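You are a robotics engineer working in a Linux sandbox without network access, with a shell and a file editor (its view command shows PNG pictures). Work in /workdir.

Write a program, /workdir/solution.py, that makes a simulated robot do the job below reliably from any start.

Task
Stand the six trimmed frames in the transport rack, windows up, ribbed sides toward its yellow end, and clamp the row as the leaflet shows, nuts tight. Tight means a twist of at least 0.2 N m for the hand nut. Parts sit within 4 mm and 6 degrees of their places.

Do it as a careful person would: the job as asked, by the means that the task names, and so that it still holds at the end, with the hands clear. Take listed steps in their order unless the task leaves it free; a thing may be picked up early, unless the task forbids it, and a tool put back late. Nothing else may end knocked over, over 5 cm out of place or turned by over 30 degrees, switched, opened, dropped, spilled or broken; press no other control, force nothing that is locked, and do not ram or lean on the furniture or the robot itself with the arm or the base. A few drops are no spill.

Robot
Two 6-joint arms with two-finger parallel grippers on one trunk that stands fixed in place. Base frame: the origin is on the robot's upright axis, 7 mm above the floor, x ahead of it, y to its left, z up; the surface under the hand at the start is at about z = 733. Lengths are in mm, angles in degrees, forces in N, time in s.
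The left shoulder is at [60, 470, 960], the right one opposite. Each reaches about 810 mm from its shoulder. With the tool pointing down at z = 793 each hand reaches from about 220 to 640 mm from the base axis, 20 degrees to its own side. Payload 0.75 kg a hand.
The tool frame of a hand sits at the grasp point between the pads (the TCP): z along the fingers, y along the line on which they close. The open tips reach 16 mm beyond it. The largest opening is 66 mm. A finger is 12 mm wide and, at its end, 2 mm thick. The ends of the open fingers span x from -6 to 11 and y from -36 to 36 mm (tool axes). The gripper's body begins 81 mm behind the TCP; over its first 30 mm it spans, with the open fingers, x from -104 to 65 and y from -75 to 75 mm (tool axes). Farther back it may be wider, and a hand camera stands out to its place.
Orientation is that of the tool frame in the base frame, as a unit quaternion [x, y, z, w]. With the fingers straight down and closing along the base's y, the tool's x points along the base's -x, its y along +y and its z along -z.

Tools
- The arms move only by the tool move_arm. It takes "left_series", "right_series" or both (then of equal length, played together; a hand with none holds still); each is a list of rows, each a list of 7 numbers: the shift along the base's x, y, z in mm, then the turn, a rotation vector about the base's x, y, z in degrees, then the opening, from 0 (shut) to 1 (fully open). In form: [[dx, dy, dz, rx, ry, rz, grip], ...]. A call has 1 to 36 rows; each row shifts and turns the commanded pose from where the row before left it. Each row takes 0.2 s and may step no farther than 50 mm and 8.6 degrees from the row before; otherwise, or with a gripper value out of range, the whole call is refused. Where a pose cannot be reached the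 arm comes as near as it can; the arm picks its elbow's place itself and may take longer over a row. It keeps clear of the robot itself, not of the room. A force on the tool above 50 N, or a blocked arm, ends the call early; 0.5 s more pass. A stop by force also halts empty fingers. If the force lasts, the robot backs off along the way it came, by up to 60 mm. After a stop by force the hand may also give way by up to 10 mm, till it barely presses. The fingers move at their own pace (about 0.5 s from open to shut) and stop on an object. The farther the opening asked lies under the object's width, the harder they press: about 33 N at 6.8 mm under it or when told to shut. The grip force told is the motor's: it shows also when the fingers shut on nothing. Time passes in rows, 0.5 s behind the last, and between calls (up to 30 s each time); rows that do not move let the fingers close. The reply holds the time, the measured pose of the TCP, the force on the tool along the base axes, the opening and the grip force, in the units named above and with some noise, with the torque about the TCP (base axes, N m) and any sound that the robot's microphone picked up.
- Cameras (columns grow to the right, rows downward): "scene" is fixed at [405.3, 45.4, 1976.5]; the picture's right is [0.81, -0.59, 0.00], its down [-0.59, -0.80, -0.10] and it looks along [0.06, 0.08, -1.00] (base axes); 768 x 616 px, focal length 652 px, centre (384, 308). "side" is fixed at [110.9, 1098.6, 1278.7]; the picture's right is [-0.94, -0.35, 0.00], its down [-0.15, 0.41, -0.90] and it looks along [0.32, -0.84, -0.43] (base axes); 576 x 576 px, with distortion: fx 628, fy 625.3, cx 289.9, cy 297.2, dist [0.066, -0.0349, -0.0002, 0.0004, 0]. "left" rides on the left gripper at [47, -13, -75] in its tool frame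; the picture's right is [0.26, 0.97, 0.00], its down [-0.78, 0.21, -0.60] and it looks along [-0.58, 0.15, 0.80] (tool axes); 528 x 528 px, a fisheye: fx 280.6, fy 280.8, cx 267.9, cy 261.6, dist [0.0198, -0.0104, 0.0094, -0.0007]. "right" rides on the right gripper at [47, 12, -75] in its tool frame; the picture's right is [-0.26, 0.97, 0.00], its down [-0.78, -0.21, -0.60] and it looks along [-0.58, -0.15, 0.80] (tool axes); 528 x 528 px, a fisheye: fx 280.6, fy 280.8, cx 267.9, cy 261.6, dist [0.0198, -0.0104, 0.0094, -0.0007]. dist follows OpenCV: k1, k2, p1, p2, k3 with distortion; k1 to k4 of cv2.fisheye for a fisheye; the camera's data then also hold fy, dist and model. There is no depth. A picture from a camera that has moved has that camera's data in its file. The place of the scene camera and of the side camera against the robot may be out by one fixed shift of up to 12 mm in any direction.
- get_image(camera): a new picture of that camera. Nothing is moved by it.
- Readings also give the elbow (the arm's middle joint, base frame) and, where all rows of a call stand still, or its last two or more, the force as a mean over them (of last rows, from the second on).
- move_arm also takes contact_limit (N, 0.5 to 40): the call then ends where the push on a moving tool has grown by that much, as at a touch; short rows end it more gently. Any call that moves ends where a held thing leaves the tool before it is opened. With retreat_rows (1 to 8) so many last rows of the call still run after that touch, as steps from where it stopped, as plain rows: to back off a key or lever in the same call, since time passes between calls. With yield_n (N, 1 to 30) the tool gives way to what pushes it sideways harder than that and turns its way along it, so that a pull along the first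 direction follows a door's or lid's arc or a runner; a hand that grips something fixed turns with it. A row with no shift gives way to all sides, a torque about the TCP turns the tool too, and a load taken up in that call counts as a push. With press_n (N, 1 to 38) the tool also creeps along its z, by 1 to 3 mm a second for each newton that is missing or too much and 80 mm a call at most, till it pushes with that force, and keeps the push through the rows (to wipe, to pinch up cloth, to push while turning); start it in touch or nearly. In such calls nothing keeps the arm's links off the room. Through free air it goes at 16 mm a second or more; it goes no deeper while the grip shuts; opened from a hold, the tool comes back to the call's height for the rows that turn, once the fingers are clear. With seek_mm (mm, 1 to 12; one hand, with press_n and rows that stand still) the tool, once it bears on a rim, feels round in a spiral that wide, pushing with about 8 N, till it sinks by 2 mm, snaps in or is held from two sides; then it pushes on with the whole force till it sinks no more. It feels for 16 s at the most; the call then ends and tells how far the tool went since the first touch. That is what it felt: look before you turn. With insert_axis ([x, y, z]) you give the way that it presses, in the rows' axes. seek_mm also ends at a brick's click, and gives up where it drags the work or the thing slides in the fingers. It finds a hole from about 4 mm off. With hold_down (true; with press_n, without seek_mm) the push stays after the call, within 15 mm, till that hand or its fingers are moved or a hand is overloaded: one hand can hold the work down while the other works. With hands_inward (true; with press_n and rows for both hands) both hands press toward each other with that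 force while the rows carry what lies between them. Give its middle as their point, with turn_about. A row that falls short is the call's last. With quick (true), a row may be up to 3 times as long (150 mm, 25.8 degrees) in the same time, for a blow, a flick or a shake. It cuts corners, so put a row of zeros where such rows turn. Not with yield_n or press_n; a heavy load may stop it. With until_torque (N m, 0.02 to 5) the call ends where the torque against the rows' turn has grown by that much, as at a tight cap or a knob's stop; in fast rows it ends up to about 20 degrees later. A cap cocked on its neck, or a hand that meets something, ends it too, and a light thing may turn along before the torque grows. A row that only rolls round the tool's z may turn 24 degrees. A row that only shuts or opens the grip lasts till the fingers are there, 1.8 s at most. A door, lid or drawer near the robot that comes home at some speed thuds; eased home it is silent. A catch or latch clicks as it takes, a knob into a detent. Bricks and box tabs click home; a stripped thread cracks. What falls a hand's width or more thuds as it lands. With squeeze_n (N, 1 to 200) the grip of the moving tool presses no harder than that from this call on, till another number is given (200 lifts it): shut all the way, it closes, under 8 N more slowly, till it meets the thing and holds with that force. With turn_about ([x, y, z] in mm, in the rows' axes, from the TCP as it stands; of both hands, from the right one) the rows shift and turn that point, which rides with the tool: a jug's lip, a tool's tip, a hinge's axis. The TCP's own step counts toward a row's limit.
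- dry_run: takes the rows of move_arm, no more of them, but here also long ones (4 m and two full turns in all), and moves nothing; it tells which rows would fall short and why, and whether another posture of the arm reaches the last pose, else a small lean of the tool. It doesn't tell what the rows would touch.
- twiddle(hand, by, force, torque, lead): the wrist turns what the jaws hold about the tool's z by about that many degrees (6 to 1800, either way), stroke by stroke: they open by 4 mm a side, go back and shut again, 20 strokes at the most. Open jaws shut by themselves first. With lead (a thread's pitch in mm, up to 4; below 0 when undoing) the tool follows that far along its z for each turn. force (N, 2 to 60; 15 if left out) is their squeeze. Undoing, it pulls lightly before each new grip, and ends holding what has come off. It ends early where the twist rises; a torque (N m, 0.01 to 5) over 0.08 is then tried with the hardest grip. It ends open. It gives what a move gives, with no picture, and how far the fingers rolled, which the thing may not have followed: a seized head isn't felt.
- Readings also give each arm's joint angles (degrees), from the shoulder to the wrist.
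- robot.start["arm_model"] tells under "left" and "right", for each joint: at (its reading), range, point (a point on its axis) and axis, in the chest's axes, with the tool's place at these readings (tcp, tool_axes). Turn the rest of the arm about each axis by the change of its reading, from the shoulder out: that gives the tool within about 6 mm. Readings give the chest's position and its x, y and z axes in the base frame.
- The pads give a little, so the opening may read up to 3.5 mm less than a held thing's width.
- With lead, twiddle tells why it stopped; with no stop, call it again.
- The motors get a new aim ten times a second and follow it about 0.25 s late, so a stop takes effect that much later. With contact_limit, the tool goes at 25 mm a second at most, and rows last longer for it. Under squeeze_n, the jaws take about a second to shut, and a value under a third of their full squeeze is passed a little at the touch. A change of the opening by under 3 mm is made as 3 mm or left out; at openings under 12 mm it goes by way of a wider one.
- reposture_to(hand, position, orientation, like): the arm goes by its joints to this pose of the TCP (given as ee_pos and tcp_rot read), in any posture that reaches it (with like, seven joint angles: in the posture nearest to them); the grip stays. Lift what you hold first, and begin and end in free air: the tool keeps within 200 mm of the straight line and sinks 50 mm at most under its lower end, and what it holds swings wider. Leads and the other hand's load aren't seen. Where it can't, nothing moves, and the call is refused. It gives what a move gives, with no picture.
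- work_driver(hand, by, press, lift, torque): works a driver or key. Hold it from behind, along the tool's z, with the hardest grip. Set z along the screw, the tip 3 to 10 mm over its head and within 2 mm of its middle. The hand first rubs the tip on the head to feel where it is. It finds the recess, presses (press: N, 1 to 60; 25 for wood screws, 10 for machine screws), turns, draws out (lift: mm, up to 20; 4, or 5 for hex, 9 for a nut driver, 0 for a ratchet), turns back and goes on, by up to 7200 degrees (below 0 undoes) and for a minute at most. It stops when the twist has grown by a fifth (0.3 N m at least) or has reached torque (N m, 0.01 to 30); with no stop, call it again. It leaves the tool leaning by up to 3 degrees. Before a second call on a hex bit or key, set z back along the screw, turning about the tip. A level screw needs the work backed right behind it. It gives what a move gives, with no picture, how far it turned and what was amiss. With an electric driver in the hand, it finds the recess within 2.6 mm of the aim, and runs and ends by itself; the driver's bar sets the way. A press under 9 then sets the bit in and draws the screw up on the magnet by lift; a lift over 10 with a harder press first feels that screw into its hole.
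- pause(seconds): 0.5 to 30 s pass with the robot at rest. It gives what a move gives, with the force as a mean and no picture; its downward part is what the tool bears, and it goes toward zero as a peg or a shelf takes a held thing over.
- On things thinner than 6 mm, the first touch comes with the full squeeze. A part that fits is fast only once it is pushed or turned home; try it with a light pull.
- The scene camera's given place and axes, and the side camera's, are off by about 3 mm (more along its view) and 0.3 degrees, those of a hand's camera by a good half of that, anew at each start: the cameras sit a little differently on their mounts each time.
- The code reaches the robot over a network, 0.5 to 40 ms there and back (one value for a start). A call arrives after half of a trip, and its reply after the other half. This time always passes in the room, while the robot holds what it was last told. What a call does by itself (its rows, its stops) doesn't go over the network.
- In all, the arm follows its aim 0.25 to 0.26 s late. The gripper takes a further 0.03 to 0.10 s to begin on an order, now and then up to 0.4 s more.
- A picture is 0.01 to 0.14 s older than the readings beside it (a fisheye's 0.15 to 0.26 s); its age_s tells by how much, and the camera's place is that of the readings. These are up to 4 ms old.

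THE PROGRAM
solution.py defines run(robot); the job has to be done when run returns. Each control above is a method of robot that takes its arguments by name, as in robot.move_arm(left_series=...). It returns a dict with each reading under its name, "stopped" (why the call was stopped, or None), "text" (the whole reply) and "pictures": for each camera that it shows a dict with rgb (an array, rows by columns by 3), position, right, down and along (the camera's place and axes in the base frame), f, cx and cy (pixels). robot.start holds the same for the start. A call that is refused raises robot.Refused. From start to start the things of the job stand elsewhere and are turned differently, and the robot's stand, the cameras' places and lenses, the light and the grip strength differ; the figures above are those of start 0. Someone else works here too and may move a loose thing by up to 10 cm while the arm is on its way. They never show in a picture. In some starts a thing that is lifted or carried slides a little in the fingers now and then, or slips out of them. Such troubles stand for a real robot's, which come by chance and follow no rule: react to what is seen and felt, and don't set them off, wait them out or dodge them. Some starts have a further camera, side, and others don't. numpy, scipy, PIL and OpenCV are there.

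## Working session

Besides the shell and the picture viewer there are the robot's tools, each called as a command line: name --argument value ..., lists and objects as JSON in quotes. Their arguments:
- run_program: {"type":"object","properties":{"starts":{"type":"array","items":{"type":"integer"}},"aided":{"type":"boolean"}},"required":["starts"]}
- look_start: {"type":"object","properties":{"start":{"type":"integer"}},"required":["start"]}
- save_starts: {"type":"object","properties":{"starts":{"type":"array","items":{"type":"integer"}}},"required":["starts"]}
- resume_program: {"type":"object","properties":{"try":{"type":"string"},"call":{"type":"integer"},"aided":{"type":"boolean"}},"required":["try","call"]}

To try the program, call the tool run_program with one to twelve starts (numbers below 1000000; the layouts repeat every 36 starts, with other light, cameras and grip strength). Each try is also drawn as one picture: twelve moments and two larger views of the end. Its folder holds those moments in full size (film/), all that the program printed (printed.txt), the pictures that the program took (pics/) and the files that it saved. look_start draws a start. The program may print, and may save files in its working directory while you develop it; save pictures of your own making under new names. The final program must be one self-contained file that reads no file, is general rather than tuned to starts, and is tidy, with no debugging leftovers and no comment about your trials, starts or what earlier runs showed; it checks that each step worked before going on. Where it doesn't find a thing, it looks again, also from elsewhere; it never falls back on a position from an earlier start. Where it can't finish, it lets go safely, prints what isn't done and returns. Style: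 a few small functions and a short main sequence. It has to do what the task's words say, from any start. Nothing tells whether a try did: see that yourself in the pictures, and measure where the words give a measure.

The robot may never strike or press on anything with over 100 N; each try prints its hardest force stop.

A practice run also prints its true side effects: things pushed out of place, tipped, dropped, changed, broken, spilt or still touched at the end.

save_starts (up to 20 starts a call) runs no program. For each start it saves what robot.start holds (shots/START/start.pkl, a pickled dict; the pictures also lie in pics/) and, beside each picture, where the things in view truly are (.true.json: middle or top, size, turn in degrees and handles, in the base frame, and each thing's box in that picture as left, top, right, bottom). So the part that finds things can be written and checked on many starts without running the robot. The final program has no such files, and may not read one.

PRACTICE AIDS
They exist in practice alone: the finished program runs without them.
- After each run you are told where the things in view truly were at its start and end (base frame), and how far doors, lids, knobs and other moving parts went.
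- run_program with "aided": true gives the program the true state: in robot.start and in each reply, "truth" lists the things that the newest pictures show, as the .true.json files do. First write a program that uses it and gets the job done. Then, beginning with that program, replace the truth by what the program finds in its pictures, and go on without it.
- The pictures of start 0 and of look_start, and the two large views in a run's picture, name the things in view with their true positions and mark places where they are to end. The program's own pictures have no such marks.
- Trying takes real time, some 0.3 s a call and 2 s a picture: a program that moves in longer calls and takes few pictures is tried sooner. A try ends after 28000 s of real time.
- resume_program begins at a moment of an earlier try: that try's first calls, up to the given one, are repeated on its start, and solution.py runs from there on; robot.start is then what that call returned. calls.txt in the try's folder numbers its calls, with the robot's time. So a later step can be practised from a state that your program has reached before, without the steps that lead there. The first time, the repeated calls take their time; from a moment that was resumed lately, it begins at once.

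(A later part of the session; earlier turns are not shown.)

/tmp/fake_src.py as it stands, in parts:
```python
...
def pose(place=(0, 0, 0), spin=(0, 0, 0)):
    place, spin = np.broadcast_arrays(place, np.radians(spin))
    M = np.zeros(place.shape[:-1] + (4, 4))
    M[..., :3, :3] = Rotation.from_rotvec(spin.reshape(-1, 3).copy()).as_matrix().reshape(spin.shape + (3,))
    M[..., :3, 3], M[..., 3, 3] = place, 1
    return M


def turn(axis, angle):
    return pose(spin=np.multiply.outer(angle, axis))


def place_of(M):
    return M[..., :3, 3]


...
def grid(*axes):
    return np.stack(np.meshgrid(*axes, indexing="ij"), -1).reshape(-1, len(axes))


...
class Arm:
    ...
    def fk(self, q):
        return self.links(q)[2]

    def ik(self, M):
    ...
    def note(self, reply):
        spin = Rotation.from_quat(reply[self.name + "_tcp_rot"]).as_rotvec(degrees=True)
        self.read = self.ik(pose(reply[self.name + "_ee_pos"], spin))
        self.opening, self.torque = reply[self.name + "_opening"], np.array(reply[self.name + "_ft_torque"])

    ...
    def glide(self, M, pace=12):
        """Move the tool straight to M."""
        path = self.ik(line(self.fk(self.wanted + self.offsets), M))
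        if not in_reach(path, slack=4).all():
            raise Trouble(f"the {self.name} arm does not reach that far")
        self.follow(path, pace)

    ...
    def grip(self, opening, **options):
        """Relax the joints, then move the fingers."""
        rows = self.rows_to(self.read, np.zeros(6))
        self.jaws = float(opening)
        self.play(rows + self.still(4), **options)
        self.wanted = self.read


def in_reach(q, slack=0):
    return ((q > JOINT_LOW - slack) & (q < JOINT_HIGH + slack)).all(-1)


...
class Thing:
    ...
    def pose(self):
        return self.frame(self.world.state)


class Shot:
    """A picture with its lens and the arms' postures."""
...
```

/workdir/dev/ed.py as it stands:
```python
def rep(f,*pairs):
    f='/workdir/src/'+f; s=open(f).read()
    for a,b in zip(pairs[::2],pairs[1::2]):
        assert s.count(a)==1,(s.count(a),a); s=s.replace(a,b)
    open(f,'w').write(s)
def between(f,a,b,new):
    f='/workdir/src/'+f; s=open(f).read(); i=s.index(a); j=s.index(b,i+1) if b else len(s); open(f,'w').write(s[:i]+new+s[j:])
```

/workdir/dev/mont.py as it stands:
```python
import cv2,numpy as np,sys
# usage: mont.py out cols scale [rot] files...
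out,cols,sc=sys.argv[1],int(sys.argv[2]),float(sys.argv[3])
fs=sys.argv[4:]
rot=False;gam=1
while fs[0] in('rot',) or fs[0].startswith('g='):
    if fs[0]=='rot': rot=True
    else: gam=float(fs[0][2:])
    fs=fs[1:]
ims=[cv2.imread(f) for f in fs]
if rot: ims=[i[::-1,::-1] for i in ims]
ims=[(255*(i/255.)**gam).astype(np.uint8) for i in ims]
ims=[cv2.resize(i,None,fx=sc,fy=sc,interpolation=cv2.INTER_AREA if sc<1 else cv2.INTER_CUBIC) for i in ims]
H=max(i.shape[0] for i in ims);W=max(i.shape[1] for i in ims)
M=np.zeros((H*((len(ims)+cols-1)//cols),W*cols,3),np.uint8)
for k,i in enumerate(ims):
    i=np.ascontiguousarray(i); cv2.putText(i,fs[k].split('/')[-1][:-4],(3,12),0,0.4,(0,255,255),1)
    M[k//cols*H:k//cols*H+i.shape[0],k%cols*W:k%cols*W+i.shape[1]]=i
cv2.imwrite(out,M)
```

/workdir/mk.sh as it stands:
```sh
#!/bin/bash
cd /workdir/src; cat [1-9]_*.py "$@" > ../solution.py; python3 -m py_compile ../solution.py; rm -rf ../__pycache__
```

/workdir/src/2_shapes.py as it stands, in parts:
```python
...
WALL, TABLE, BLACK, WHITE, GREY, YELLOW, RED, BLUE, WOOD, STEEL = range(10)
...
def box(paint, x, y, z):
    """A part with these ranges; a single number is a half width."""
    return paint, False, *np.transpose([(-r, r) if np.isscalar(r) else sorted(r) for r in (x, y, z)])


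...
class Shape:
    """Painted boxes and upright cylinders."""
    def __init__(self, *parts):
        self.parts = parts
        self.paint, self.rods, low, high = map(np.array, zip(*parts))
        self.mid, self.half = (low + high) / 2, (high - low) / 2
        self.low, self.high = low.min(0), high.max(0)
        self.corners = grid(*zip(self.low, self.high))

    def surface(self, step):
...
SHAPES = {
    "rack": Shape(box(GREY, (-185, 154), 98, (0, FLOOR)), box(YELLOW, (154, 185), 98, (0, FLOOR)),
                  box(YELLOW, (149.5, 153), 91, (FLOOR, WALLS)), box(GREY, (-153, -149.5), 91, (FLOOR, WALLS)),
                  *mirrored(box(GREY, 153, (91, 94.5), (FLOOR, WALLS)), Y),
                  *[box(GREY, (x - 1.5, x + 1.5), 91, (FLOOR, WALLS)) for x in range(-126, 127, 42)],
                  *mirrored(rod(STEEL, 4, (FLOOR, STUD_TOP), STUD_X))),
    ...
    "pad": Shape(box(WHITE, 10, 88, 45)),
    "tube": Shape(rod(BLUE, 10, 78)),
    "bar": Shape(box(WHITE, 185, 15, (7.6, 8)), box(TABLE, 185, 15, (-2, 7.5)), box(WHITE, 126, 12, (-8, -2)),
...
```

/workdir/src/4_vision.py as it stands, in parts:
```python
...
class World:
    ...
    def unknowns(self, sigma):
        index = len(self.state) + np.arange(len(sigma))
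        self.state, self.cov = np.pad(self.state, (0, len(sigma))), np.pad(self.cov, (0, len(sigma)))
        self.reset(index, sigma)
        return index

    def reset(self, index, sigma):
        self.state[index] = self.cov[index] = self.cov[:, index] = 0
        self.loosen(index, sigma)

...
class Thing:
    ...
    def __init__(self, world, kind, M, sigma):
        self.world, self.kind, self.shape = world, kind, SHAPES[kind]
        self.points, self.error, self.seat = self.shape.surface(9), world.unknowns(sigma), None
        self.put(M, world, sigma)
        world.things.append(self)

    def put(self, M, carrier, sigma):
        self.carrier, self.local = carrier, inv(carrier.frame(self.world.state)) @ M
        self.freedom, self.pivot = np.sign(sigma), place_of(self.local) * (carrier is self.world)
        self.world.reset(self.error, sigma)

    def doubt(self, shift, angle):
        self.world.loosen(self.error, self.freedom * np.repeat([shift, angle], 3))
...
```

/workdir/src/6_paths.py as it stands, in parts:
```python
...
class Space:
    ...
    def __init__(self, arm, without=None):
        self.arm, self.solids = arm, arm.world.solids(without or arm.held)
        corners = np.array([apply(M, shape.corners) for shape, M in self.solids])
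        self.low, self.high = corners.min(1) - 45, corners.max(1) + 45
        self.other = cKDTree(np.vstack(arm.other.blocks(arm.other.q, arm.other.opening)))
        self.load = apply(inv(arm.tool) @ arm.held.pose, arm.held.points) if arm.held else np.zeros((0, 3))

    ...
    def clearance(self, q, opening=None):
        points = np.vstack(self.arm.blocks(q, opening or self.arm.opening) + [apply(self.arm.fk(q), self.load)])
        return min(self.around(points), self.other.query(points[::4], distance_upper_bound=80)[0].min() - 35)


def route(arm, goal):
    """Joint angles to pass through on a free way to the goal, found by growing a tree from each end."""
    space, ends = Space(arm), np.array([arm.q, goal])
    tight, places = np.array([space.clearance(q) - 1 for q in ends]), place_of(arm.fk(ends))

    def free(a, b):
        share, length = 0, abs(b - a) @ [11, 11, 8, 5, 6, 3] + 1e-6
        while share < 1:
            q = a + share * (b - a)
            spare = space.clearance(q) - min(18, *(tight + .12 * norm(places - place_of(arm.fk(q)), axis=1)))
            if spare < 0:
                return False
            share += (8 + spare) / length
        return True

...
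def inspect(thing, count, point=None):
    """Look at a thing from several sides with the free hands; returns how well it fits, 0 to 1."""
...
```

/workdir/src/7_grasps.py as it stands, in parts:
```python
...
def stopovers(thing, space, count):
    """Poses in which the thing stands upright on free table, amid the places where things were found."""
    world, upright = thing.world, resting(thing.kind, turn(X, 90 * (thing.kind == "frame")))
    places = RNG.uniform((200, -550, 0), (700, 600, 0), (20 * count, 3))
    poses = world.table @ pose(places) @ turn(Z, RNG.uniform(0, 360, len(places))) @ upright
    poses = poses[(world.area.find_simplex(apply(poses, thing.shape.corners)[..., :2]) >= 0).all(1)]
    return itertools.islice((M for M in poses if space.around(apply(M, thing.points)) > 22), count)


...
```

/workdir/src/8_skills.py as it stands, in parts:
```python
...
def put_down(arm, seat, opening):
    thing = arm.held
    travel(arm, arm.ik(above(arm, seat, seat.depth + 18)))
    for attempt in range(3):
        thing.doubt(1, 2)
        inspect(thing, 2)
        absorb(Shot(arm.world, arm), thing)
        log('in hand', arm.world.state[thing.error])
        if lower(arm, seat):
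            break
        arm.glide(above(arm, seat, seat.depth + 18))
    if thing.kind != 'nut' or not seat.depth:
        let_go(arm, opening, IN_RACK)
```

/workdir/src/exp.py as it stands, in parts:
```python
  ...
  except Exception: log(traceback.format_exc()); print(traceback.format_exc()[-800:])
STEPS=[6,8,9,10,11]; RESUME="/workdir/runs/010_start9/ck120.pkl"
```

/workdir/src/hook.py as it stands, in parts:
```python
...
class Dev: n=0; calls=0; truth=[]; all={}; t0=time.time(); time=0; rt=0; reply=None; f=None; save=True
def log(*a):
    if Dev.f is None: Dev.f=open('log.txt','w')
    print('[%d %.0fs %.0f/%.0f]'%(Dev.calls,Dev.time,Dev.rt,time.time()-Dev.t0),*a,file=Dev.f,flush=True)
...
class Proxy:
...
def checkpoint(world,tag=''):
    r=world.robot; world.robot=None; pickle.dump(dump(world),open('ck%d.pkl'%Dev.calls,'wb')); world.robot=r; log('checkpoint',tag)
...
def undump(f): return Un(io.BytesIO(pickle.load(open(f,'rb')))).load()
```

```bash
cd /workdir && ls runs; ls pics | head; python3 dev/mont.py dev/m.png 3 0.55 runs/011_start9/v00[2-7].jpg
```

```text
003_start4
004_start0
005_start0
005_start4
005_start9
006_start4
007_start9
008_start0
008_start4
008_start9
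009_start9
010_start9
011_start9
```

View /workdir/dev/m.png

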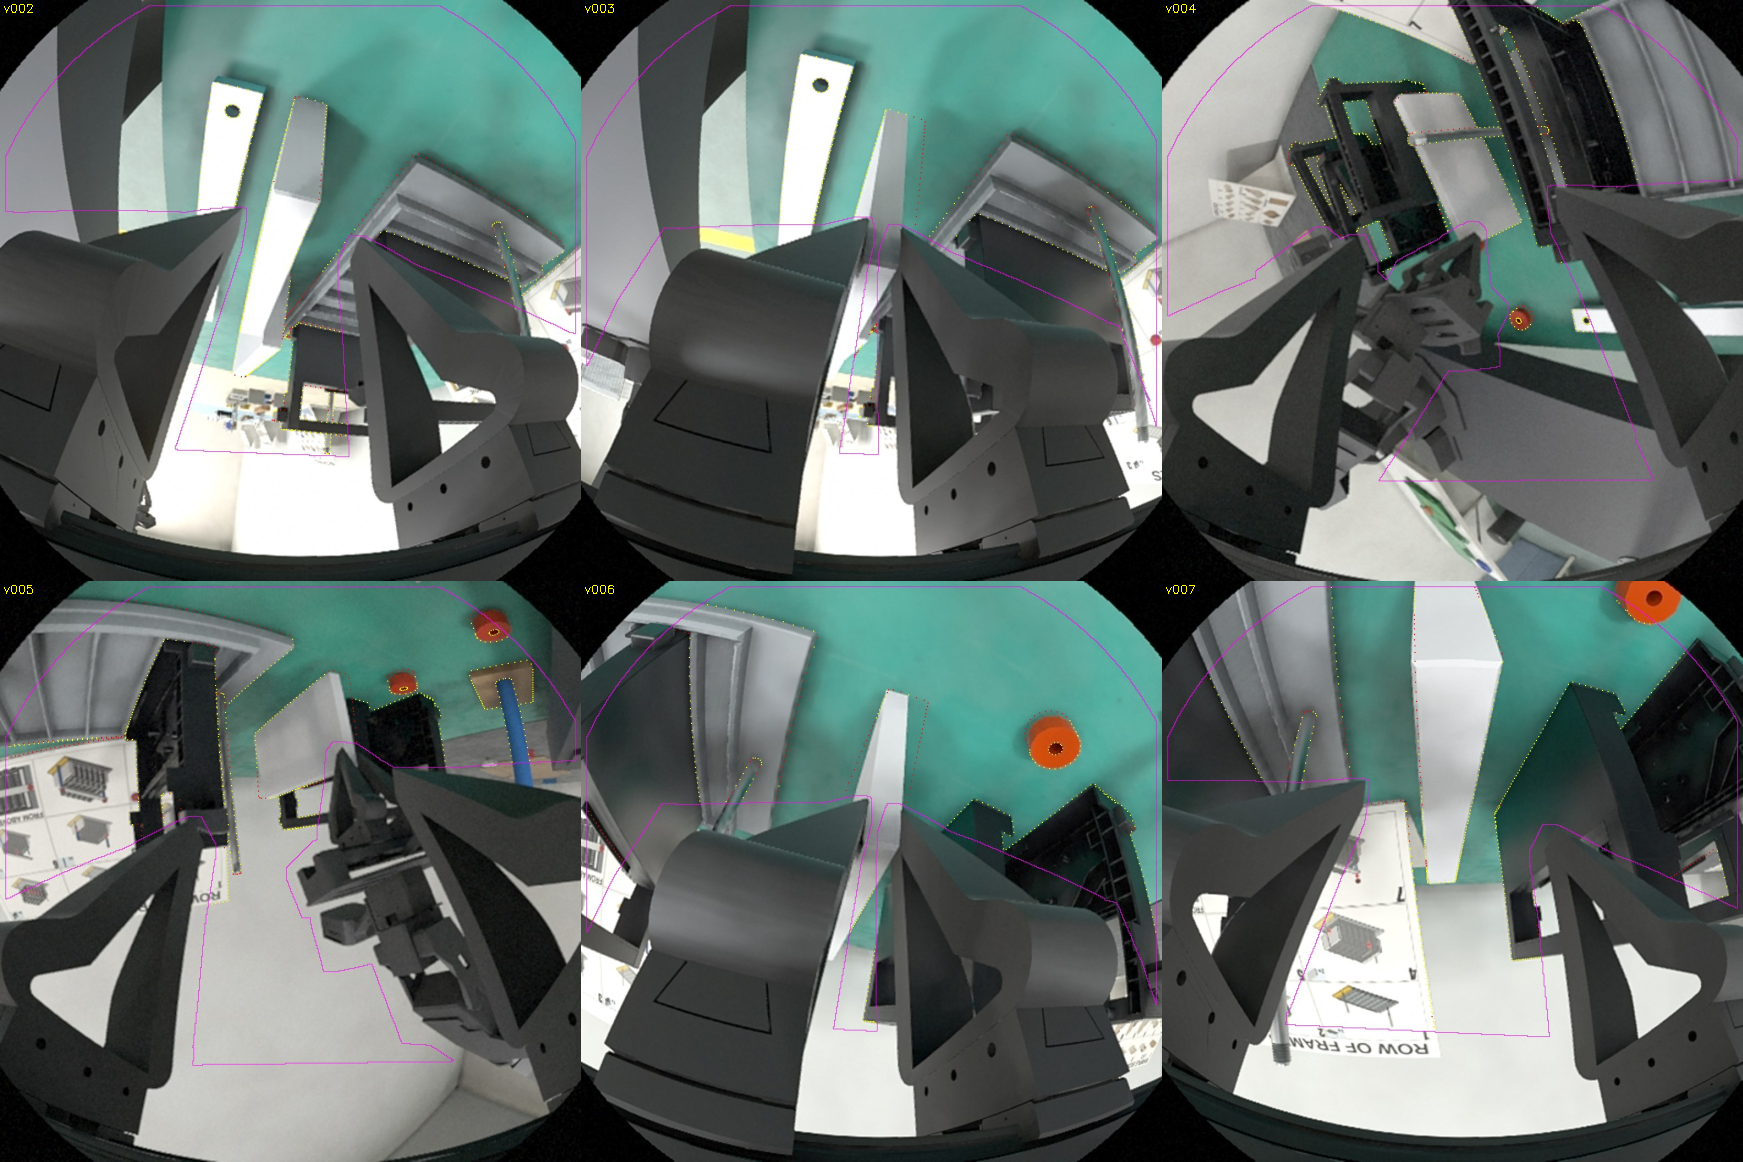

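```bash
cd /workdir/src && PYTHONPATH=../dev python3 - <<'E'
from ed import *
rep('2_shapes.py','''    "tube": Shape(''','''    "squashed pad": Shape(box(WHITE, 5.5, 88, 45)),
    "tube": Shape(''')
rep('2_shapes.py','''        self.corners = grid(*zip(self.low, self.high))
''','''        self.corners, self.points = grid(*zip(self.low, self.high)), self.surface(9)
''')
rep('4_vision.py','''        self.world, self.kind, self.shape = world, kind, SHAPES[kind]
        self.points, self.error, self.seat = self.shape.surface(9), world.unknowns(sigma), None
''','''        self.world, self.kind, self.error, self.seat = world, kind, world.unknowns(sigma), None
''','''        self.world.reset(self.error, sigma)

    def doubt''','''        self.shape = SHAPES["squashed pad" if self.kind == "pad" and carrier is not self.world else self.kind]
        self.world.reset(self.error, sigma)

    def doubt''')
rep('6_paths.py','arm.held.points','arm.held.shape.points','''places = np.array([space.clearance(q) - 1 for q in ends]), place_of(arm.fk(ends))
''','''places = np.array([space.clearance(q) - 1 for q in ends]), place_of(arm.fk(ends))
    attempt = 0
''','''            spare = space.clearance(q) - min(18, *(tight + .12 * norm(places - place_of(arm.fk(q)), axis=1)))
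''','''            away = (norm(places - place_of(arm.fk(q)), axis=1) - attempt / 2).clip(0)
            spare = space.clearance(q) - min(18, *(tight + .12 * away))
''')
rep('7_grasps.py','thing.points','thing.shape.points')
rep('8_skills.py','''        inspect(thing, 2)
''','''        if seat.depth and thing.kind != "pad":
            inspect(thing, 2)
''')
rep('exp.py','STEPS=[6,8,9,10,11]','STEPS=[6,7,8,9,10,11]')
E
cd ..; ./mk.sh hook.py exp.py
```

```text
(no output)
```

resume_program --try "010_start9" --call 120 --aided true

```text
start 9: the program ran to its end; ended at 1033 s after 276 calls; force stops 0; side effects: row nut is still touched; picture: runs/012_start9/film.png
truly, at the start (base frame, mm): transport rack middle [487.0, 42.0, 840.0], turned -81.0 degrees; trimmed frame middle [422.0, 261.0, 820.0], turned 12.0 degrees; trimmed frame middle [493.0, 387.0, 820.0], turned -169.0 degrees; trimmed frame middle [406.0, 431.0, 820.0], turned 11.0 degrees; trimmed frame middle [468.0, 539.0, 820.0], turned -148.0 degrees; trimmed frame middle [401.0, -287.0, 763.0], turned -76.0 degrees; trimmed frame middle [683.0, -267.0, 763.0], turned 179.0 degrees; foam pad middle [304.0, 118.0, 790.0], turned 14.0 degrees; spacer tube middle [230.0, 462.0, 833.0], turned -92.0 degrees; foam pad middle [362.0, -74.0, 790.0], turned 6.0 degrees; spacer tube middle [228.0, 402.0, 833.0], turned -92.0 degrees; hold-down bar middle [271.0, 16.0, 753.0], turned -80.0 degrees; hand nut middle [222.0, 283.0, 753.0], turned 9.0 degrees; hand nut middle [330.0, 343.0, 753.0], turned -173.0 degrees; peg board middle [229.0, 432.0, 765.0], turned -92.0 degrees
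truly, at the end (base frame, mm): transport rack middle [487.0, 42.0, 840.0], turned -81.0 degrees; trimmed frame middle [465.0, 144.0, 833.0], turned 9.0 degrees; trimmed frame middle [493.0, 387.0, 820.0], turned -169.0 degrees; trimmed frame middle [406.0, 431.0, 820.0], turned 11.0 degrees; trimmed frame middle [468.0, 539.0, 820.0], turned -148.0 degrees; trimmed frame middle [497.0, -62.0, 833.0], turned 9.0 degrees; trimmed frame middle [683.0, -267.0, 763.0], turned 179.0 degrees; foam pad middle [466.0, 180.0, 803.0], turned 99.0 degrees; spacer tube middle [514.0, -123.0, 836.0], turned 159.0 degrees; foam pad middle [514.0, -94.0, 809.0], turned -80.0 degrees; spacer tube middle [461.0, 208.0, 836.0], turned -133.0 degrees; hold-down bar middle [487.0, 43.0, 916.0], turned -81.0 degrees; hand nut middle [222.0, 283.0, 753.0], turned 9.0 degrees; hand nut middle [459.0, 209.0, 943.0], turned -81.0 degrees; leaflet middle [736.0, 134.0, 878.0], turned -66.0 degrees; peg board middle [228.0, 432.0, 765.0], turned -91.0 degrees
```

```bash
cd /workdir; cat runs/012_start9/log.txt
```

```text
[120 0s 0/0] checkpoint (6, 'pad')
[123 317s 3/5] v001 left ra8 fr9 fr9 fr9 fr8 fr9 *pa9 pa9 ba9 nu7 le9 d201 moved 0.5 0.0 err [ 1.8  0.4 -0.1  0.  -0.  -0.4]
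[123 317s 3/9] LEG pad left [ 0.   83.8  45.16] [-0.   -0.42 -0.91] [ 1. -0. -0.] [445.03 289.02 789.91] 0
[128 336s 14/21] v002 left ra5 fr7 *pa9 pa9 ba9 le9 d223 moved 0.4 0.1 err [ 1.4  0.3  0.   0.  -0.  -0.3]
[133 345s 18/25] gripped 9.5 [-0.52 -0.5  -0.59]
[134 349s 22/29] lifted [-0.07 -0.35  0.15 -0.57 -0.04  0.24] [0.46 1.43 1.03]
[135 349s 23/30] v003 left ra5 fr7 *pa9 ba9 le9 d186 moved 1.5 1.2 err [ 1.7  1.   1.2 -1.1 -0.3 -0.3]
[139 364s 36/45] v004 left ra6 fr2 fr9 fr9 *pa9 nu7 d186 moved 1.1 0.4 err [ 2.   1.1  0.8  1.  -0.9 -0.5]
[139 364s 36/45] in hand [ 0.08  0.43  0.35  0.09 -1.38 -0.08]
[141 367s 39/48] hover [ 0.04 -0.64  4.22] [ 0.09 -0.08 -0.1 ]
[142 369s 40/49] down -3 [ 0.4  -1.85 -0.77] [-0.54 -0.28  0.24] [ 0.1  -0.31 -0.05  0.1  -0.12  0.34]
[147 380s 47/57] v005 left ra6 fr9 fr9 fr9 fr8 *pa9 le9 d226 moved 0.8 0.8 err [ 1.   0.6 -0.6  0.2 -0.4  0.1]
[147 380s 47/61] LEG pad left [-0.   88.16 40.8 ] [-0.   -0.91 -0.42] [ 1.  0. -0.] [468.03 182.5  802.6 ] 12
[150 389s 52/67] v006 left ra6 fr6 fr7 fr9 fr4 *pa9 nu7 le8 d225 moved 0.2 0.0 err [ 1.   0.5 -0.5  0.2 -0.4  0.1]
[153 396s 55/71] gripped 9.5 [ 0.22 -0.61  0.25]
[154 400s 58/74] lifted [-0.12 -0.21  0.19 -0.49 -0.37  0.47] [ 0.57 -0.57  0.36]
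[155 400s 59/76] v007 left ra8 fr6 fr7 fr8 fr5 *pa9 le5 d181 moved 2.2 0.4 err [ 2.4  0.5  1.3 -0.1 -1.8 -0.2]
[160 416s 73/93] v008 left ra8 fr2 fr7 fr7 fr8 fr8 *pa5 le6 d181 moved 2.1 1.8 err [ 1.2  3.1 -0.1 -3.5 -5.1  2.3]
[160 416s 73/93] in hand [-1.35  0.3   0.28 -1.56  0.31 -0.71]
[162 419s 75/96] hover [-0.26  0.31 15.58] [-0.05  0.02  0.11]
[163 422s 77/98] down 2 [-0.66  0.68  1.57] [-0.13  0.11  0.09] [ 0.02 -0.09  0.15  0.09 -0.08  0.16]
[164 423s 79/100] down -3 [ 0.53 -0.47  1.4 ] [-0.04 -0.23 -0.  ] [ 0.02 -0.55 -0.    0.17  0.15 -0.5 ]
[172 441s 90/114] v009 left ra8 fr7 fr9 fr9 *pa9 ba9 nu7 d172 moved 5.1 2.9 err [ 1.3 -1.4 -2.5 -1.7 -0.6 -0.3]
[172 441s 90/114] SEATED [ 0.08 -4.14 -1.84] [ 2.78  0.07 -0.55]
[172 441s 90/114] checkpoint (7, 'pad')
[175 450s 96/120] v010 right ra8 fr7 fr4 fr9 pa9 *pa9 ba9 le9 d161 moved 0.3 0.1 err [ 2.   0.9 -0.2 -0.  -0.   0.3]
[175 450s 96/123] LEG pad right [ -0.   -88.69  39.33] [ 0.    0.97 -0.26] [-1.  0. -0.] [512.95 -97.1  802.32] 12
[181 472s 107/136] v011 right ra6 fr8 fr9 fr9 fr8 tu9 *pa9 tu9 ba9 nu9 bo6 d216 moved 0.2 0.0 err [ 2.2  0.9 -0.3 -0.  -0.   0.3]
[184 479s 110/139] gripped 9.5 [ 0.04 -0.27 -0.46]
[185 482s 113/143] lifted [ 0.01 -0.2   0.32  0.28 -0.27 -0.34] [-0.17 -0.34  0.02]
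[186 482s 114/144] v012 right ra8 fr8 fr9 fr8 fr9 fr8 pa0 tu9 *pa9 tu9 ba9 nu5 bo4 d173 moved 0.6 0.4 err [ 2.5  1.  -0.2  0.1 -0.  -0.3]
[192 508s 138/172] v013 right ra8 fr8 fr8 fr8 *pa7 le0 d170 moved 6.7 3.8 err [-0.2 -2.6 -4.5  3.5  8.6 -2.6]
[192 508s 138/172] in hand [ 0.22  0.04 -0.55  2.62  2.64  1.21]
[194 512s 141/175] hover [ 0.02 -0.33 16.9 ] [-0.13  0.01 -0.05]
[195 514s 144/178] down 2 [0.86 0.57 4.12] [ 0.28 -0.33  0.08] [-0.09 -0.03  0.   -0.36  0.27  0.3 ]
[196 515s 146/179] down -3 [1.19 1.39 1.15] [ 0.29 -0.59  0.06] [-0.01 -0.11 -0.14 -0.24  0.43  0.06]
[203 532s 159/195] v014 right ra5 fr8 *pa9 ba8 d168 moved 6.6 5.4 err [ 1.8 -0.7  0.9  0.6 -0.1 -0.2]
[203 532s 159/195] SEATED [2.92 2.66 7.56] [-3.13 -4.79  0.39]
[203 532s 159/195] checkpoint (8, 'tube')
[206 542s 165/201] v015 left fr6 tu8 *tu8 nu9 bo9 d156 moved 0.8 0.0 err [ 1.5  0.4 -0.4 -0.   0.   0.3]
[206 542s 165/204] LEG tube left [ 0.8  -2.97 48.46] [-0.09  0.33 -0.94] [-0.97 -0.26 -0.  ] [463.24 208.22 834.6 ] 178
[211 561s 175/216] v016 left ra1 fr8 fr9 tu9 *tu9 nu8 nu7 bo9 d173 moved 0.3 0.1 err [ 1.4  0.7 -0.4 -0.   0.   0.2]
[214 568s 179/220] gripped 17.7 [ 0.4   0.52 -0.44]
[215 573s 183/224] lifted [ 0.34 -0.27  0.37 -0.04 -0.11  0.4 ] [-1.44 -0.06 -1.13]
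[216 573s 184/225] v017 left ra4 fr9 fr9 fr9 pa9 tu9 *tu9 nu7 nu7 bo9 d127 moved 1.6 0.3 err [ 1.7  0.9  0.8 -0.1  0.3  8.2]
[220 590s 200/242] v018 right fr8 fr7 fr9 fr8 tu7 *tu9 nu7 bo7 le7 d174 moved 1.2 0.9 err [2.9 3.5 0.6 0.9 0.3 8. ]
[225 606s 213/257] v019 right ra7 fr8 fr9 fr6 pa9 *tu9 nu7 le3 d213 moved 1.5 1.1 err [ 2.6  2.   0.4 -0.2  0.5  8. ]
[226 606s 215/259] v020 left ra8 fr5 fr9 fr8 fr8 fr9 pa9 *tu9 le9 d127 moved 0.6 0.2 err [ 2.5  1.7  1.  -0.   0.4  7.9]
[226 606s 215/259] in hand [-1.55 -0.55 -1.1   0.11  0.65 -0.02]
[230 612s 220/264] hover [ -0.76   0.17 182.08] [ 0.05  0.01 -0.04]
[231 614s 222/266] down 168 [  5.07  -1.39 178.45] [-0.6  -1.42 -0.  ] [-0.07 -0.26 -1.24 -0.3  -0.01 -0.07]
[234 619s 227/272] v021 right ra7 fr8 fr9 fr9 fr7 pa9 *tu9 nu8 le5 d170 moved 1.6 1.9 err [ 1.8  1.2 -0.1  1.7  3.4  8.4]
[238 635s 241/287] v022 right ra9 fr6 fr9 fr9 fr9 tu9 *tu9 ba9 nu7 nu8 bo7 le5 d182 moved 0.8 0.5 err [ 2.   1.4 -0.9  2.   3.   8.4]
[239 635s 243/289] v023 left ra9 fr5 fr9 fr8 fr7 pa9 *tu9 le8 d126 moved 1.3 0.5 err [2.1 1.  0.3 2.2 3.  7.9]
[239 635s 243/289] in hand [-1.74 -0.7  -0.98  0.02  2.32  0.26]
[243 642s 248/294] hover [ -0.06  -0.15 182.78] [-0.01 -0.2   0.27]
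[244 644s 250/297] down 168 [  2.79  -0.47 168.23] [-0.09 -0.58 -0.31] [-0.08  0.07  0.01 -0.14 -0.65 -0.34]
[246 652s 262/309] down -3 [0.38 0.33 1.06] [-0.01 -0.36 -0.19] [ 0.01 -0.54  0.05 -0.16  0.18 -0.13]
[253 667s 271/319] v024 left ra7 fr7 fr7 fr5 pa9 pa6 *tu9 le2 d162 moved 0.6 1.4 err [2.8 1.4 0.2 0.6 0.9 7.1]
[253 667s 271/319] SEATED [0.47 1.07 1.43] [ 0.54  0.92 -0.1 ]
[253 667s 271/319] checkpoint (9, 'tube')
[257 676s 276/325] v025 left fr9 fr9 fr9 *tu9 nu9 bo9 d162 moved 0.3 0.0 err [ 2.   1.  -0.3  0.   0.   0.6]
[257 676s 276/328] LEG tube left [ 0.   -1.56 76.86] [ 0.    0.17 -0.98] [-1.  0. -0.] [315.67  64.27 822.72] 0
[262 696s 287/340] v026 left ra8 fr8 fr5 fr9 *tu9 ba9 nu7 nu7 bo8 d203 moved 0.4 0.0 err [ 2.1  0.6 -0.3  0.   0.   0.5]
[265 702s 291/344] gripped 18.9 [-0.43 -0.5  -0.37]
[266 706s 294/347] lifted [ 0.24 -0.25  0.26 -0.25 -0.24  0.33] [-0.37  0.11 -0.62]
[267 706s 296/349] v027 left ra7 fr9 fr7 fr9 pa9 *tu9 ba9 nu7 nu7 bo8 d157 moved 0.9 0.6 err [ 2.3  0.4 -0.2 -0.3  0.2  0.6]
[272 722s 311/366] v028 left ra8 fr6 fr8 pa7 *tu9 pa9 tu8 ba9 d157 moved 1.2 0.2 err [ 2.7 -0.5 -0.2  1.2  0.6  0.2]
[272 722s 311/366] in hand [-0.6   0.65  0.51  0.5   0.54 -0.11]
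[279 731s 319/374] hover [0.67 0.16 3.05] [-0.05 -0.01 -0.06]
[280 732s 320/375] down -3 [ 0.27 -0.55  0.48] [-0.22 -0.32 -0.1 ] [ 0.09 -0.44  0.03 -0.18  0.06  0.07]
[286 747s 329/384] v029 left ra8 fr2 fr4 fr8 pa9 *tu9 pa9 ba9 d160 moved 0.8 0.9 err [ 2.3 -0.8  0.6  0.3  0.4  0.2]
[286 747s 329/387] LEG tube right [ 3.18  3.18 75.79] [-0.35 -0.35 -0.87] [ 0.71 -0.71 -0.  ] [ 517.54 -123.76  834.64] 178
[291 768s 339/398] v030 right ra9 fr9 fr9 fr8 fr8 pa9 *tu9 ba9 nu6 nu8 le9 d188 moved 1.4 0.6 err [ 1.5  0.2  1.  -0.2  0.   0.1]
[294 775s 343/402] gripped 18.9 [ 0.78 -0.82  0.33]
[295 778s 346/404] lifted [-0.05  0.24 -0.16  0.52  0.17 -0.52] [-0.71  0.59 -1.4 ]
[296 778s 347/406] v031 right ra9 fr9 fr6 fr8 *tu9 ba9 nu7 le9 d144 moved 1.0 1.0 err [1.7 1.4 0.1 0.2 0.1 0.8]
[302 796s 363/424] v032 left ra9 fr6 fr6 fr9 *tu9 pa9 le8 d156 moved 2.2 0.5 err [ 3.   0.8  0.6  1.2 -0.8  0.2]
[306 809s 375/436] v033 left ra5 fr9 *tu9 d178 moved 0.3 0.1 err [ 3.   0.8  0.3  1.2 -0.7  0.3]
[307 809s 376/438] v034 right ra8 fr8 fr8 fr8 *tu9 pa9 le8 d145 moved 0.9 0.2 err [ 2.5  1.3  1.   1.2 -0.7  0. ]
[307 809s 376/438] in hand [-0.36  0.73  2.19  0.65  0.19 -0.02]
[311 815s 381/443] hover [  0.68  -0.66 181.92] [ 0.2  -0.14 -0.21]
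[312 818s 383/445] down 168 [  0.24   0.05 168.07] [-0.02  0.05  0.01] [-0.02  0.12 -0.22  0.04  0.15 -0.05]
[313 825s 393/455] down -3 [0.81 0.12 1.53] [ 0.06 -0.13 -0.07] [-0.01 -0.29 -0.39  0.03  0.54 -0.06]
[318 837s 401/464] v035 right ra3 fr7 fr6 fr7 fr9 fr8 fr8 pa4 *tu9 pa9 ba8 nu7 bo5 le7 d149 moved 2.4 0.8 err [ 2.   0.3  1.5 -0.7 -0.1 -0. ]
[318 837s 401/464] SEATED [-1.1   0.5   2.63] [-0.71 -0.13  0.06]
[318 837s 401/464] checkpoint (10, 'bar')
[322 847s 407/472] v036 right ra9 fr9 *ba9 nu7 nu5 bo9 d159 moved 0.1 0.0 err [ 1.5  0.  -0.1 -0.  -0.  -0.4]
[322 847s 407/475] LEG bar left [-3.08  0.   11.46] [ 0.34 -0.   -0.94] [-0.  1. -0.] [491.63  43.09 914.87] 20
[328 868s 418/488] v037 left ra9 *ba9 d140 moved 0.1 0.0 err [ 1.5 -0.1 -0.1 -0.  -0.  -0.4]
[333 876s 424/493] gripped 29.8 [ 1.5  -0.13  0.14]
[334 879s 427/496] lifted [-0.08  0.63  0.36  0.6  -0.34 -0.91] [-1.48  2.41 -6.79]
[335 879s 428/498] v038 left ra9 *ba9 d100 moved 1.2 0.4 err [ 2.1  0.7 -0.5 -0.   1.6 -0. ]
[340 900s 448/521] v039 right ra8 fr7 fr9 fr9 fr9 fr7 tu9 *ba8 le7 d199 moved 1.1 0.6 err [ 2.7  1.1 -0.2  0.3  0.5 -0.5]
[344 912s 461/536] v040 right ra5 fr6 fr9 fr8 fr7 fr8 *ba9 nu4 bo7 le6 d240 moved 1.6 0.3 err [ 2.9 -0.5 -0.1  0.3  0.6 -0.2]
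[345 912s 463/538] v041 left ra3 fr8 fr9 *ba7 le9 d101 moved 0.5 0.2 err [ 3.4 -0.4 -0.2  0.4  0.5 -0.3]
[345 912s 463/538] in hand [-2.48 -0.01 -0.71 -0.29 -0.26  0.32]
[350 920s 470/545] hover [-0.53  0.35 24.07] [-0.22  0.17 -0.14]
[351 922s 474/549] down 10 [ 0.12 -1.61 13.28] [-0.22  0.02 -0.01] [ 0.05  0.2  -0.95  0.13  0.59  0.19]
[352 924s 478/553] down -3 [ 0.41 -2.17 11.95] [-0.85 -0.32  0.14] [ 0.   -0.58 -1.58  0.3   1.29  0.47]
[357 938s 494/571] v042 right ra7 fr7 fr9 fr9 fr8 fr5 pa9 pa8 tu9 *ba8 nu7 le6 d205 moved 0.3 0.8 err [ 3.5  0.1 -0.3  0.8  0.7  0.2]
[361 950s 506/585] v043 right fr5 fr8 fr7 fr7 pa9 *ba8 nu5 bo7 le6 d219 moved 0.8 1.0 err [ 3.4 -0.5  0.2  0.9 -0.3  0. ]
[362 950s 508/588] v044 left ra9 fr8 fr9 *ba8 le9 d101 moved 0.6 0.7 err [ 3.5 -0.1 -0.2  0.8  0.4 -0.1]
[362 950s 508/588] in hand [-2.57 -0.06 -0.59 -0.81  0.44  0.51]
[366 957s 513/594] hover [-0.75 -0.49 23.42] [ 0.03  0.04 -0.01]
[367 959s 517/597] down 10 [-0.44 -0.57 13.13] [-0.12 -0.   -0.14] [ 0.03 -0.07 -0.44  0.09  0.44 -0.01]
[368 962s 522/602] down -3 [-0.24 -0.63  1.75] [-0.33 -0.39  0.11] [ 0.08 -0.58  0.25 -0.03 -0.23  0.14]
[373 970s 529/611] v045 left ra8 fr8 fr8 fr9 *ba7 le8 d163 moved 1.6 1.3 err [ 4.2 -0.4 -0.8 -0.1 -1.6 -0.4]
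[373 970s 529/611] SEATED [ 0.69 -0.4   0.31] [-0.1  -1.58 -0.28]
[373 970s 529/611] checkpoint (11, 'nut')
[376 981s 535/618] v046 left fr9 fr8 fr5 *nu7 bo8 d159 moved 0.3 0.1 err [ 2.6  0.3 -0.1 -0.   0.  -0. ]
[376 981s 535/620] LEG nut left [ 0.68  0.39 11.47] [-0.08 -0.04 -1.  ] [-0.5   0.87 -0.  ] [464.5 209.  940.9] 2
[380 995s 543/629] v047 left ra0 fr9 fr8 tu9 nu7 *nu7 bo9 d143 moved 0.2 0.0 err [ 2.6  0.5 -0.1 -0.   0.   0. ]
[383 1001s 547/633] gripped 28.7 [-0.74  0.33 -0.11]
[384 1005s 550/637] lifted [ 0.13 -0.33  0.29 -0.14 -0.19  0.35] [-0.78 -0.14  0.78]
[385 1005s 551/639] v048 left ra0 fr9 fr8 tu9 nu7 *nu9 bo9 d105 moved 3.6 3.6 err [ 1.3 -1.1 -2.9 -3.1  1.7  0.2]
[391 1027s 572/661] v049 right ra8 fr7 fr9 fr9 fr9 pa9 ba6 bo7 le7 d266 moved 0.0 0.0 err [ 4.5  0.8 -3.2 -0.5  3.1 -0. ]
[392 1027s 574/664] v050 right ra8 fr8 fr9 fr8 fr9 pa9 ba6 bo7 le6 d266 moved 0.0 0.0 err [ 4.5  0.8 -3.2 -0.5  3.1 -0. ]
[393 1027s 576/666] v051 left ra9 fr7 fr9 pa9 ba8 *nu9 le9 d105 moved 1.1 0.7 err [ 5.  -0.1 -3.6  0.2  2.8  0. ]
[393 1027s 576/666] in hand [-2.57  1.14  2.79 -1.93 -3.03 -0.3 ]
[395 1032s 578/669] hover [0.14 0.5  5.7 ] [ 0.16  0.2  -0.17]
[396 1033s 581/671] down -3 [ 0.2  -0.08 -1.55] [-0.2  -0.52 -0.11] [ 0.05 -0.47  0.47 -0.12 -0.55 -0.04]
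[396 1033s 581/671] checkpoint end
```

```bash
cd /workdir && python3 dev/mont.py dev/m.png 3 0.6 runs/012_start9/v0{13,14,47,48,49,51}.jpg
```

```text
(no output)
```

View /workdir/dev/m.png

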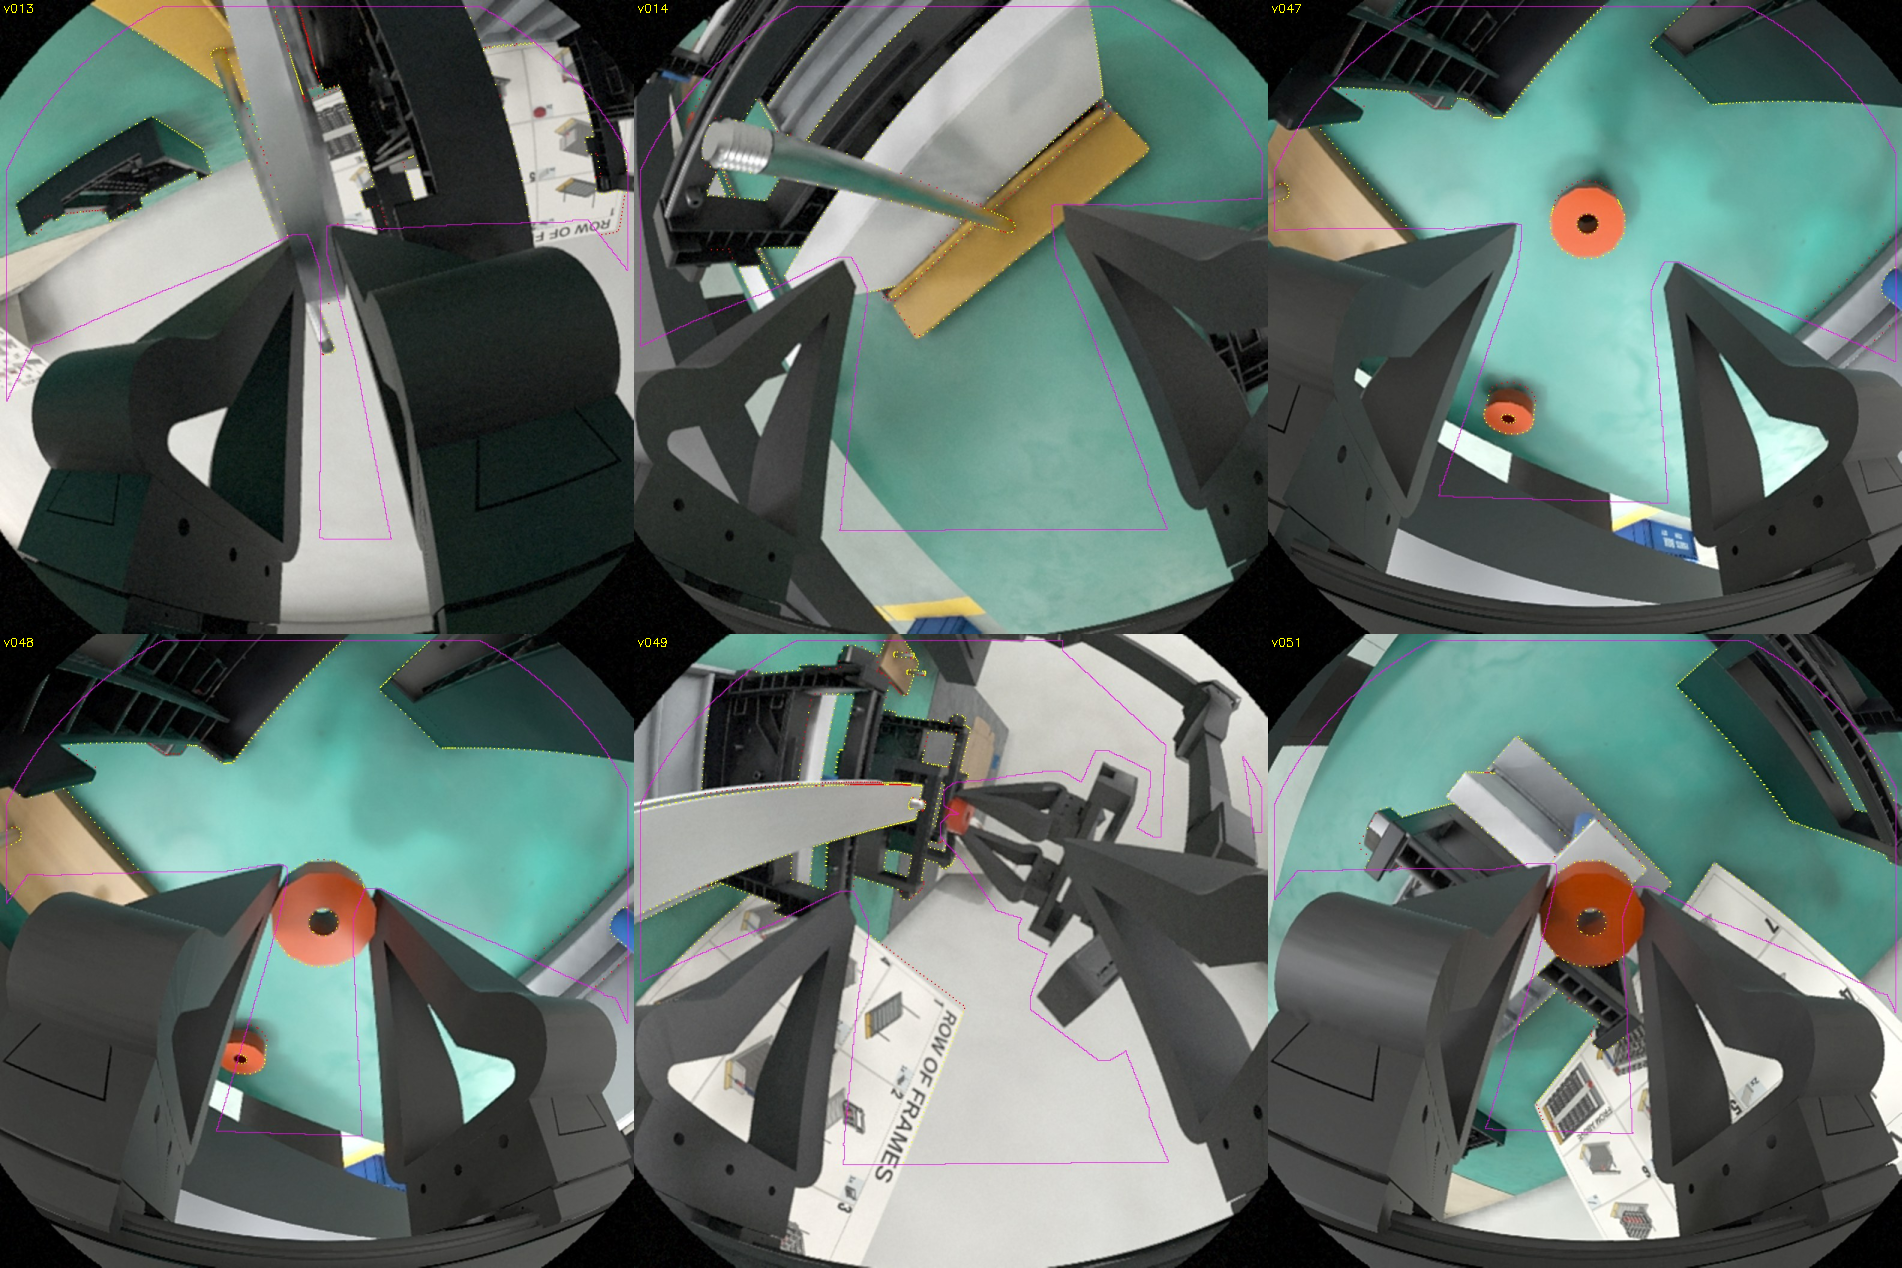

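View /workdir/runs/012_start9/film.png

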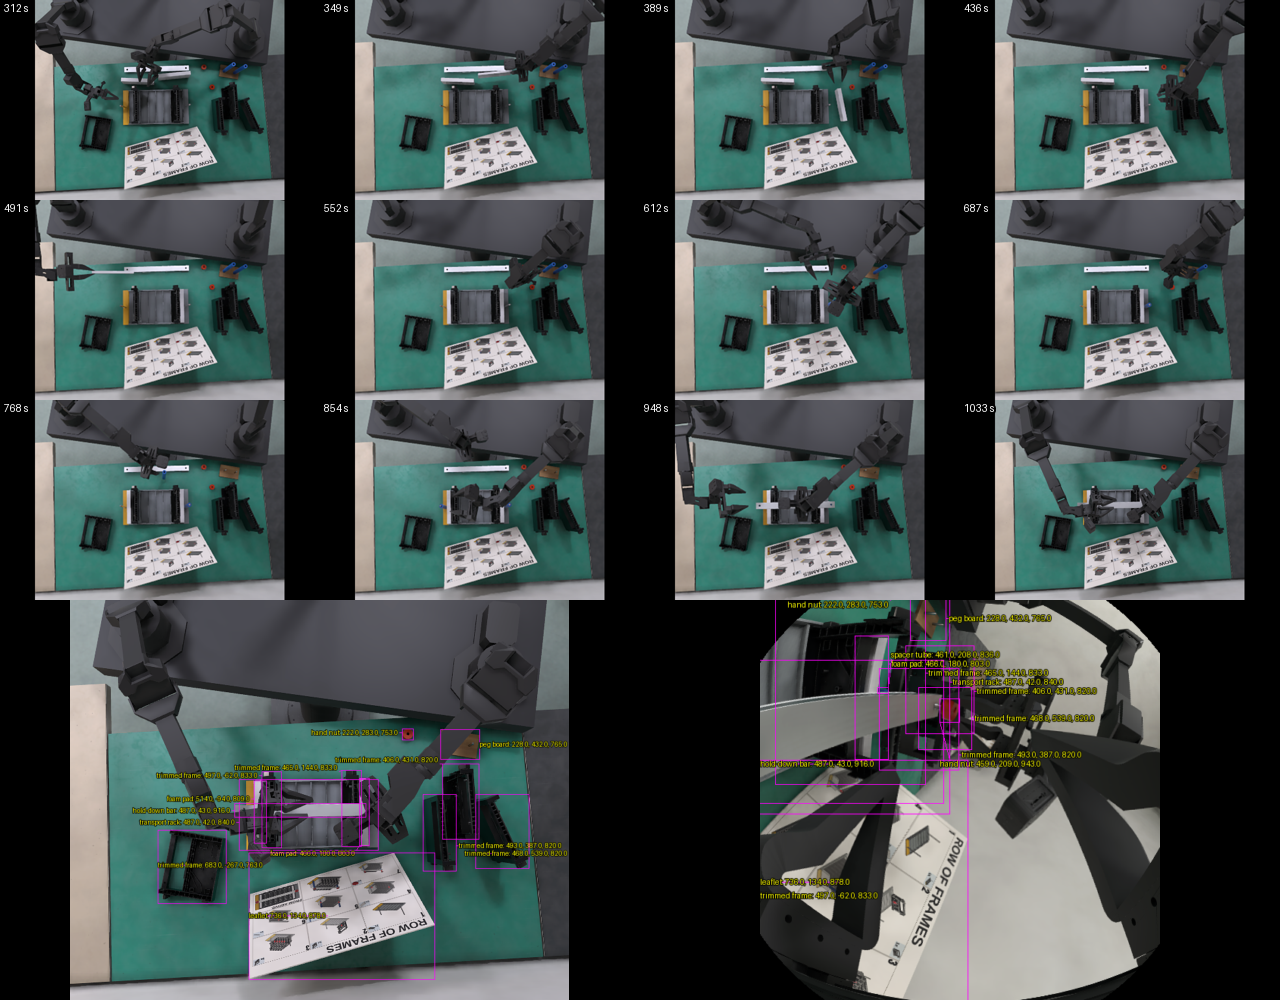

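```bash
cd /workdir/src && cat > exp2.py <<'E'
def nut_truth(arm,tag=''):
    r=Dev.reply; Shot(arm.world,arm); t=min((t for t in Dev.truth if t['name']=='hand nut'),key=lambda t:-t['centre'][2])
    log(tag,{k:v for k,v in t.items() if k not in('box','name','size')},'tcp',place_of(arm.tool),'miss',arm.read-arm.wanted,'open',arm.opening,'T',arm.torque,'F',r and r[arm.name+'_ft_force'])
def run(robot):
  try:
    robot=Proxy(robot)
    world=undump(RESUME); world.robot=robot; Dev.calls=int(RESUME.split('ck')[-1][:-4])
    arm=world.arms[0]; nut=arm.held; c=place_of(nut.pose)
    about=lambda a: pose(c)@turn(Z,a)@pose(-c)
    nut_truth(arm,'start'); log(arm.q, [t for t in Dev.truth if 'rack' in t['name']])
    T=arm.fk(arm.wanted+arm.offsets)
    a=0
    while in_reach(arm.ik(about(a-30)@T)) and a>-200:
        a-=30; arm.glide(about(a)@T,30); nut_truth(arm,a)
    log(Dev.reply['text'])
    arm.grip(40); nut_truth(arm,'opened')
    arm.grip(0); nut_truth(arm,'shut')
    for k in range(3):
        r=robot.twiddle(hand='left',by=360,lead=1.25,torque=.4); arm.note(r); log(r['text']); nut_truth(arm,'twiddle')
    checkpoint(world,'end')
  except Exception: log(traceback.format_exc()); print(traceback.format_exc()[-800:])
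RESUME="/workdir/runs/012_start9/ck396.pkl"
E
cd ..; ./mk.sh hook.py exp2.py; tail -3 runs/012_start9/calls.txt
```

```text
394 1030.5 s move_arm
395 1031.6 s move_arm
396 1033.4 s move_arm
```

resume_program --try "012_start9" --call 396 --aided true

```text
start 9: the program ran to its end; ended at 1086 s after 19 calls; force stops 0; side effects: none; picture: runs/013_start9/film.png
truly, at the start (base frame, mm): transport rack middle [487.0, 42.0, 840.0], turned -81.0 degrees; trimmed frame middle [422.0, 261.0, 820.0], turned 12.0 degrees; trimmed frame middle [493.0, 387.0, 820.0], turned -169.0 degrees; trimmed frame middle [406.0, 431.0, 820.0], turned 11.0 degrees; trimmed frame middle [468.0, 539.0, 820.0], turned -148.0 degrees; trimmed frame middle [401.0, -287.0, 763.0], turned -76.0 degrees; trimmed frame middle [683.0, -267.0, 763.0], turned 179.0 degrees; foam pad middle [304.0, 118.0, 790.0], turned 14.0 degrees; spacer tube middle [230.0, 462.0, 833.0], turned -92.0 degrees; foam pad middle [362.0, -74.0, 790.0], turned 6.0 degrees; spacer tube middle [228.0, 402.0, 833.0], turned -92.0 degrees; hold-down bar middle [271.0, 16.0, 753.0], turned -80.0 degrees; hand nut middle [222.0, 283.0, 753.0], turned 9.0 degrees; hand nut middle [330.0, 343.0, 753.0], turned -173.0 degrees; peg board middle [229.0, 432.0, 765.0], turned -92.0 degrees
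truly, at the end (base frame, mm): transport rack middle [489.0, 44.0, 840.0], turned -80.0 degrees; trimmed frame middle [465.0, 145.0, 833.0], turned 10.0 degrees; trimmed frame middle [493.0, 387.0, 820.0], turned -169.0 degrees; trimmed frame middle [406.0, 431.0, 820.0], turned 11.0 degrees; trimmed frame middle [468.0, 539.0, 820.0], turned -148.0 degrees; trimmed frame middle [499.0, -60.0, 833.0], turned 10.0 degrees; trimmed frame middle [683.0, -267.0, 763.0], turned 179.0 degrees; foam pad middle [466.0, 181.0, 803.0], turned 99.0 degrees; spacer tube middle [517.0, -121.0, 836.0], turned 160.0 degrees; foam pad middle [516.0, -92.0, 809.0], turned -79.0 degrees; spacer tube middle [460.0, 210.0, 836.0], turned -133.0 degrees; hold-down bar middle [489.0, 44.0, 916.0], turned -80.0 degrees; hand nut middle [222.0, 283.0, 753.0], turned 9.0 degrees; hand nut middle [532.0, 356.0, 760.0], turned 116.0 degrees; leaflet middle [736.0, 134.0, 878.0], turned -66.0 degrees; peg board middle [228.0, 432.0, 765.0], turned -91.0 degrees
```

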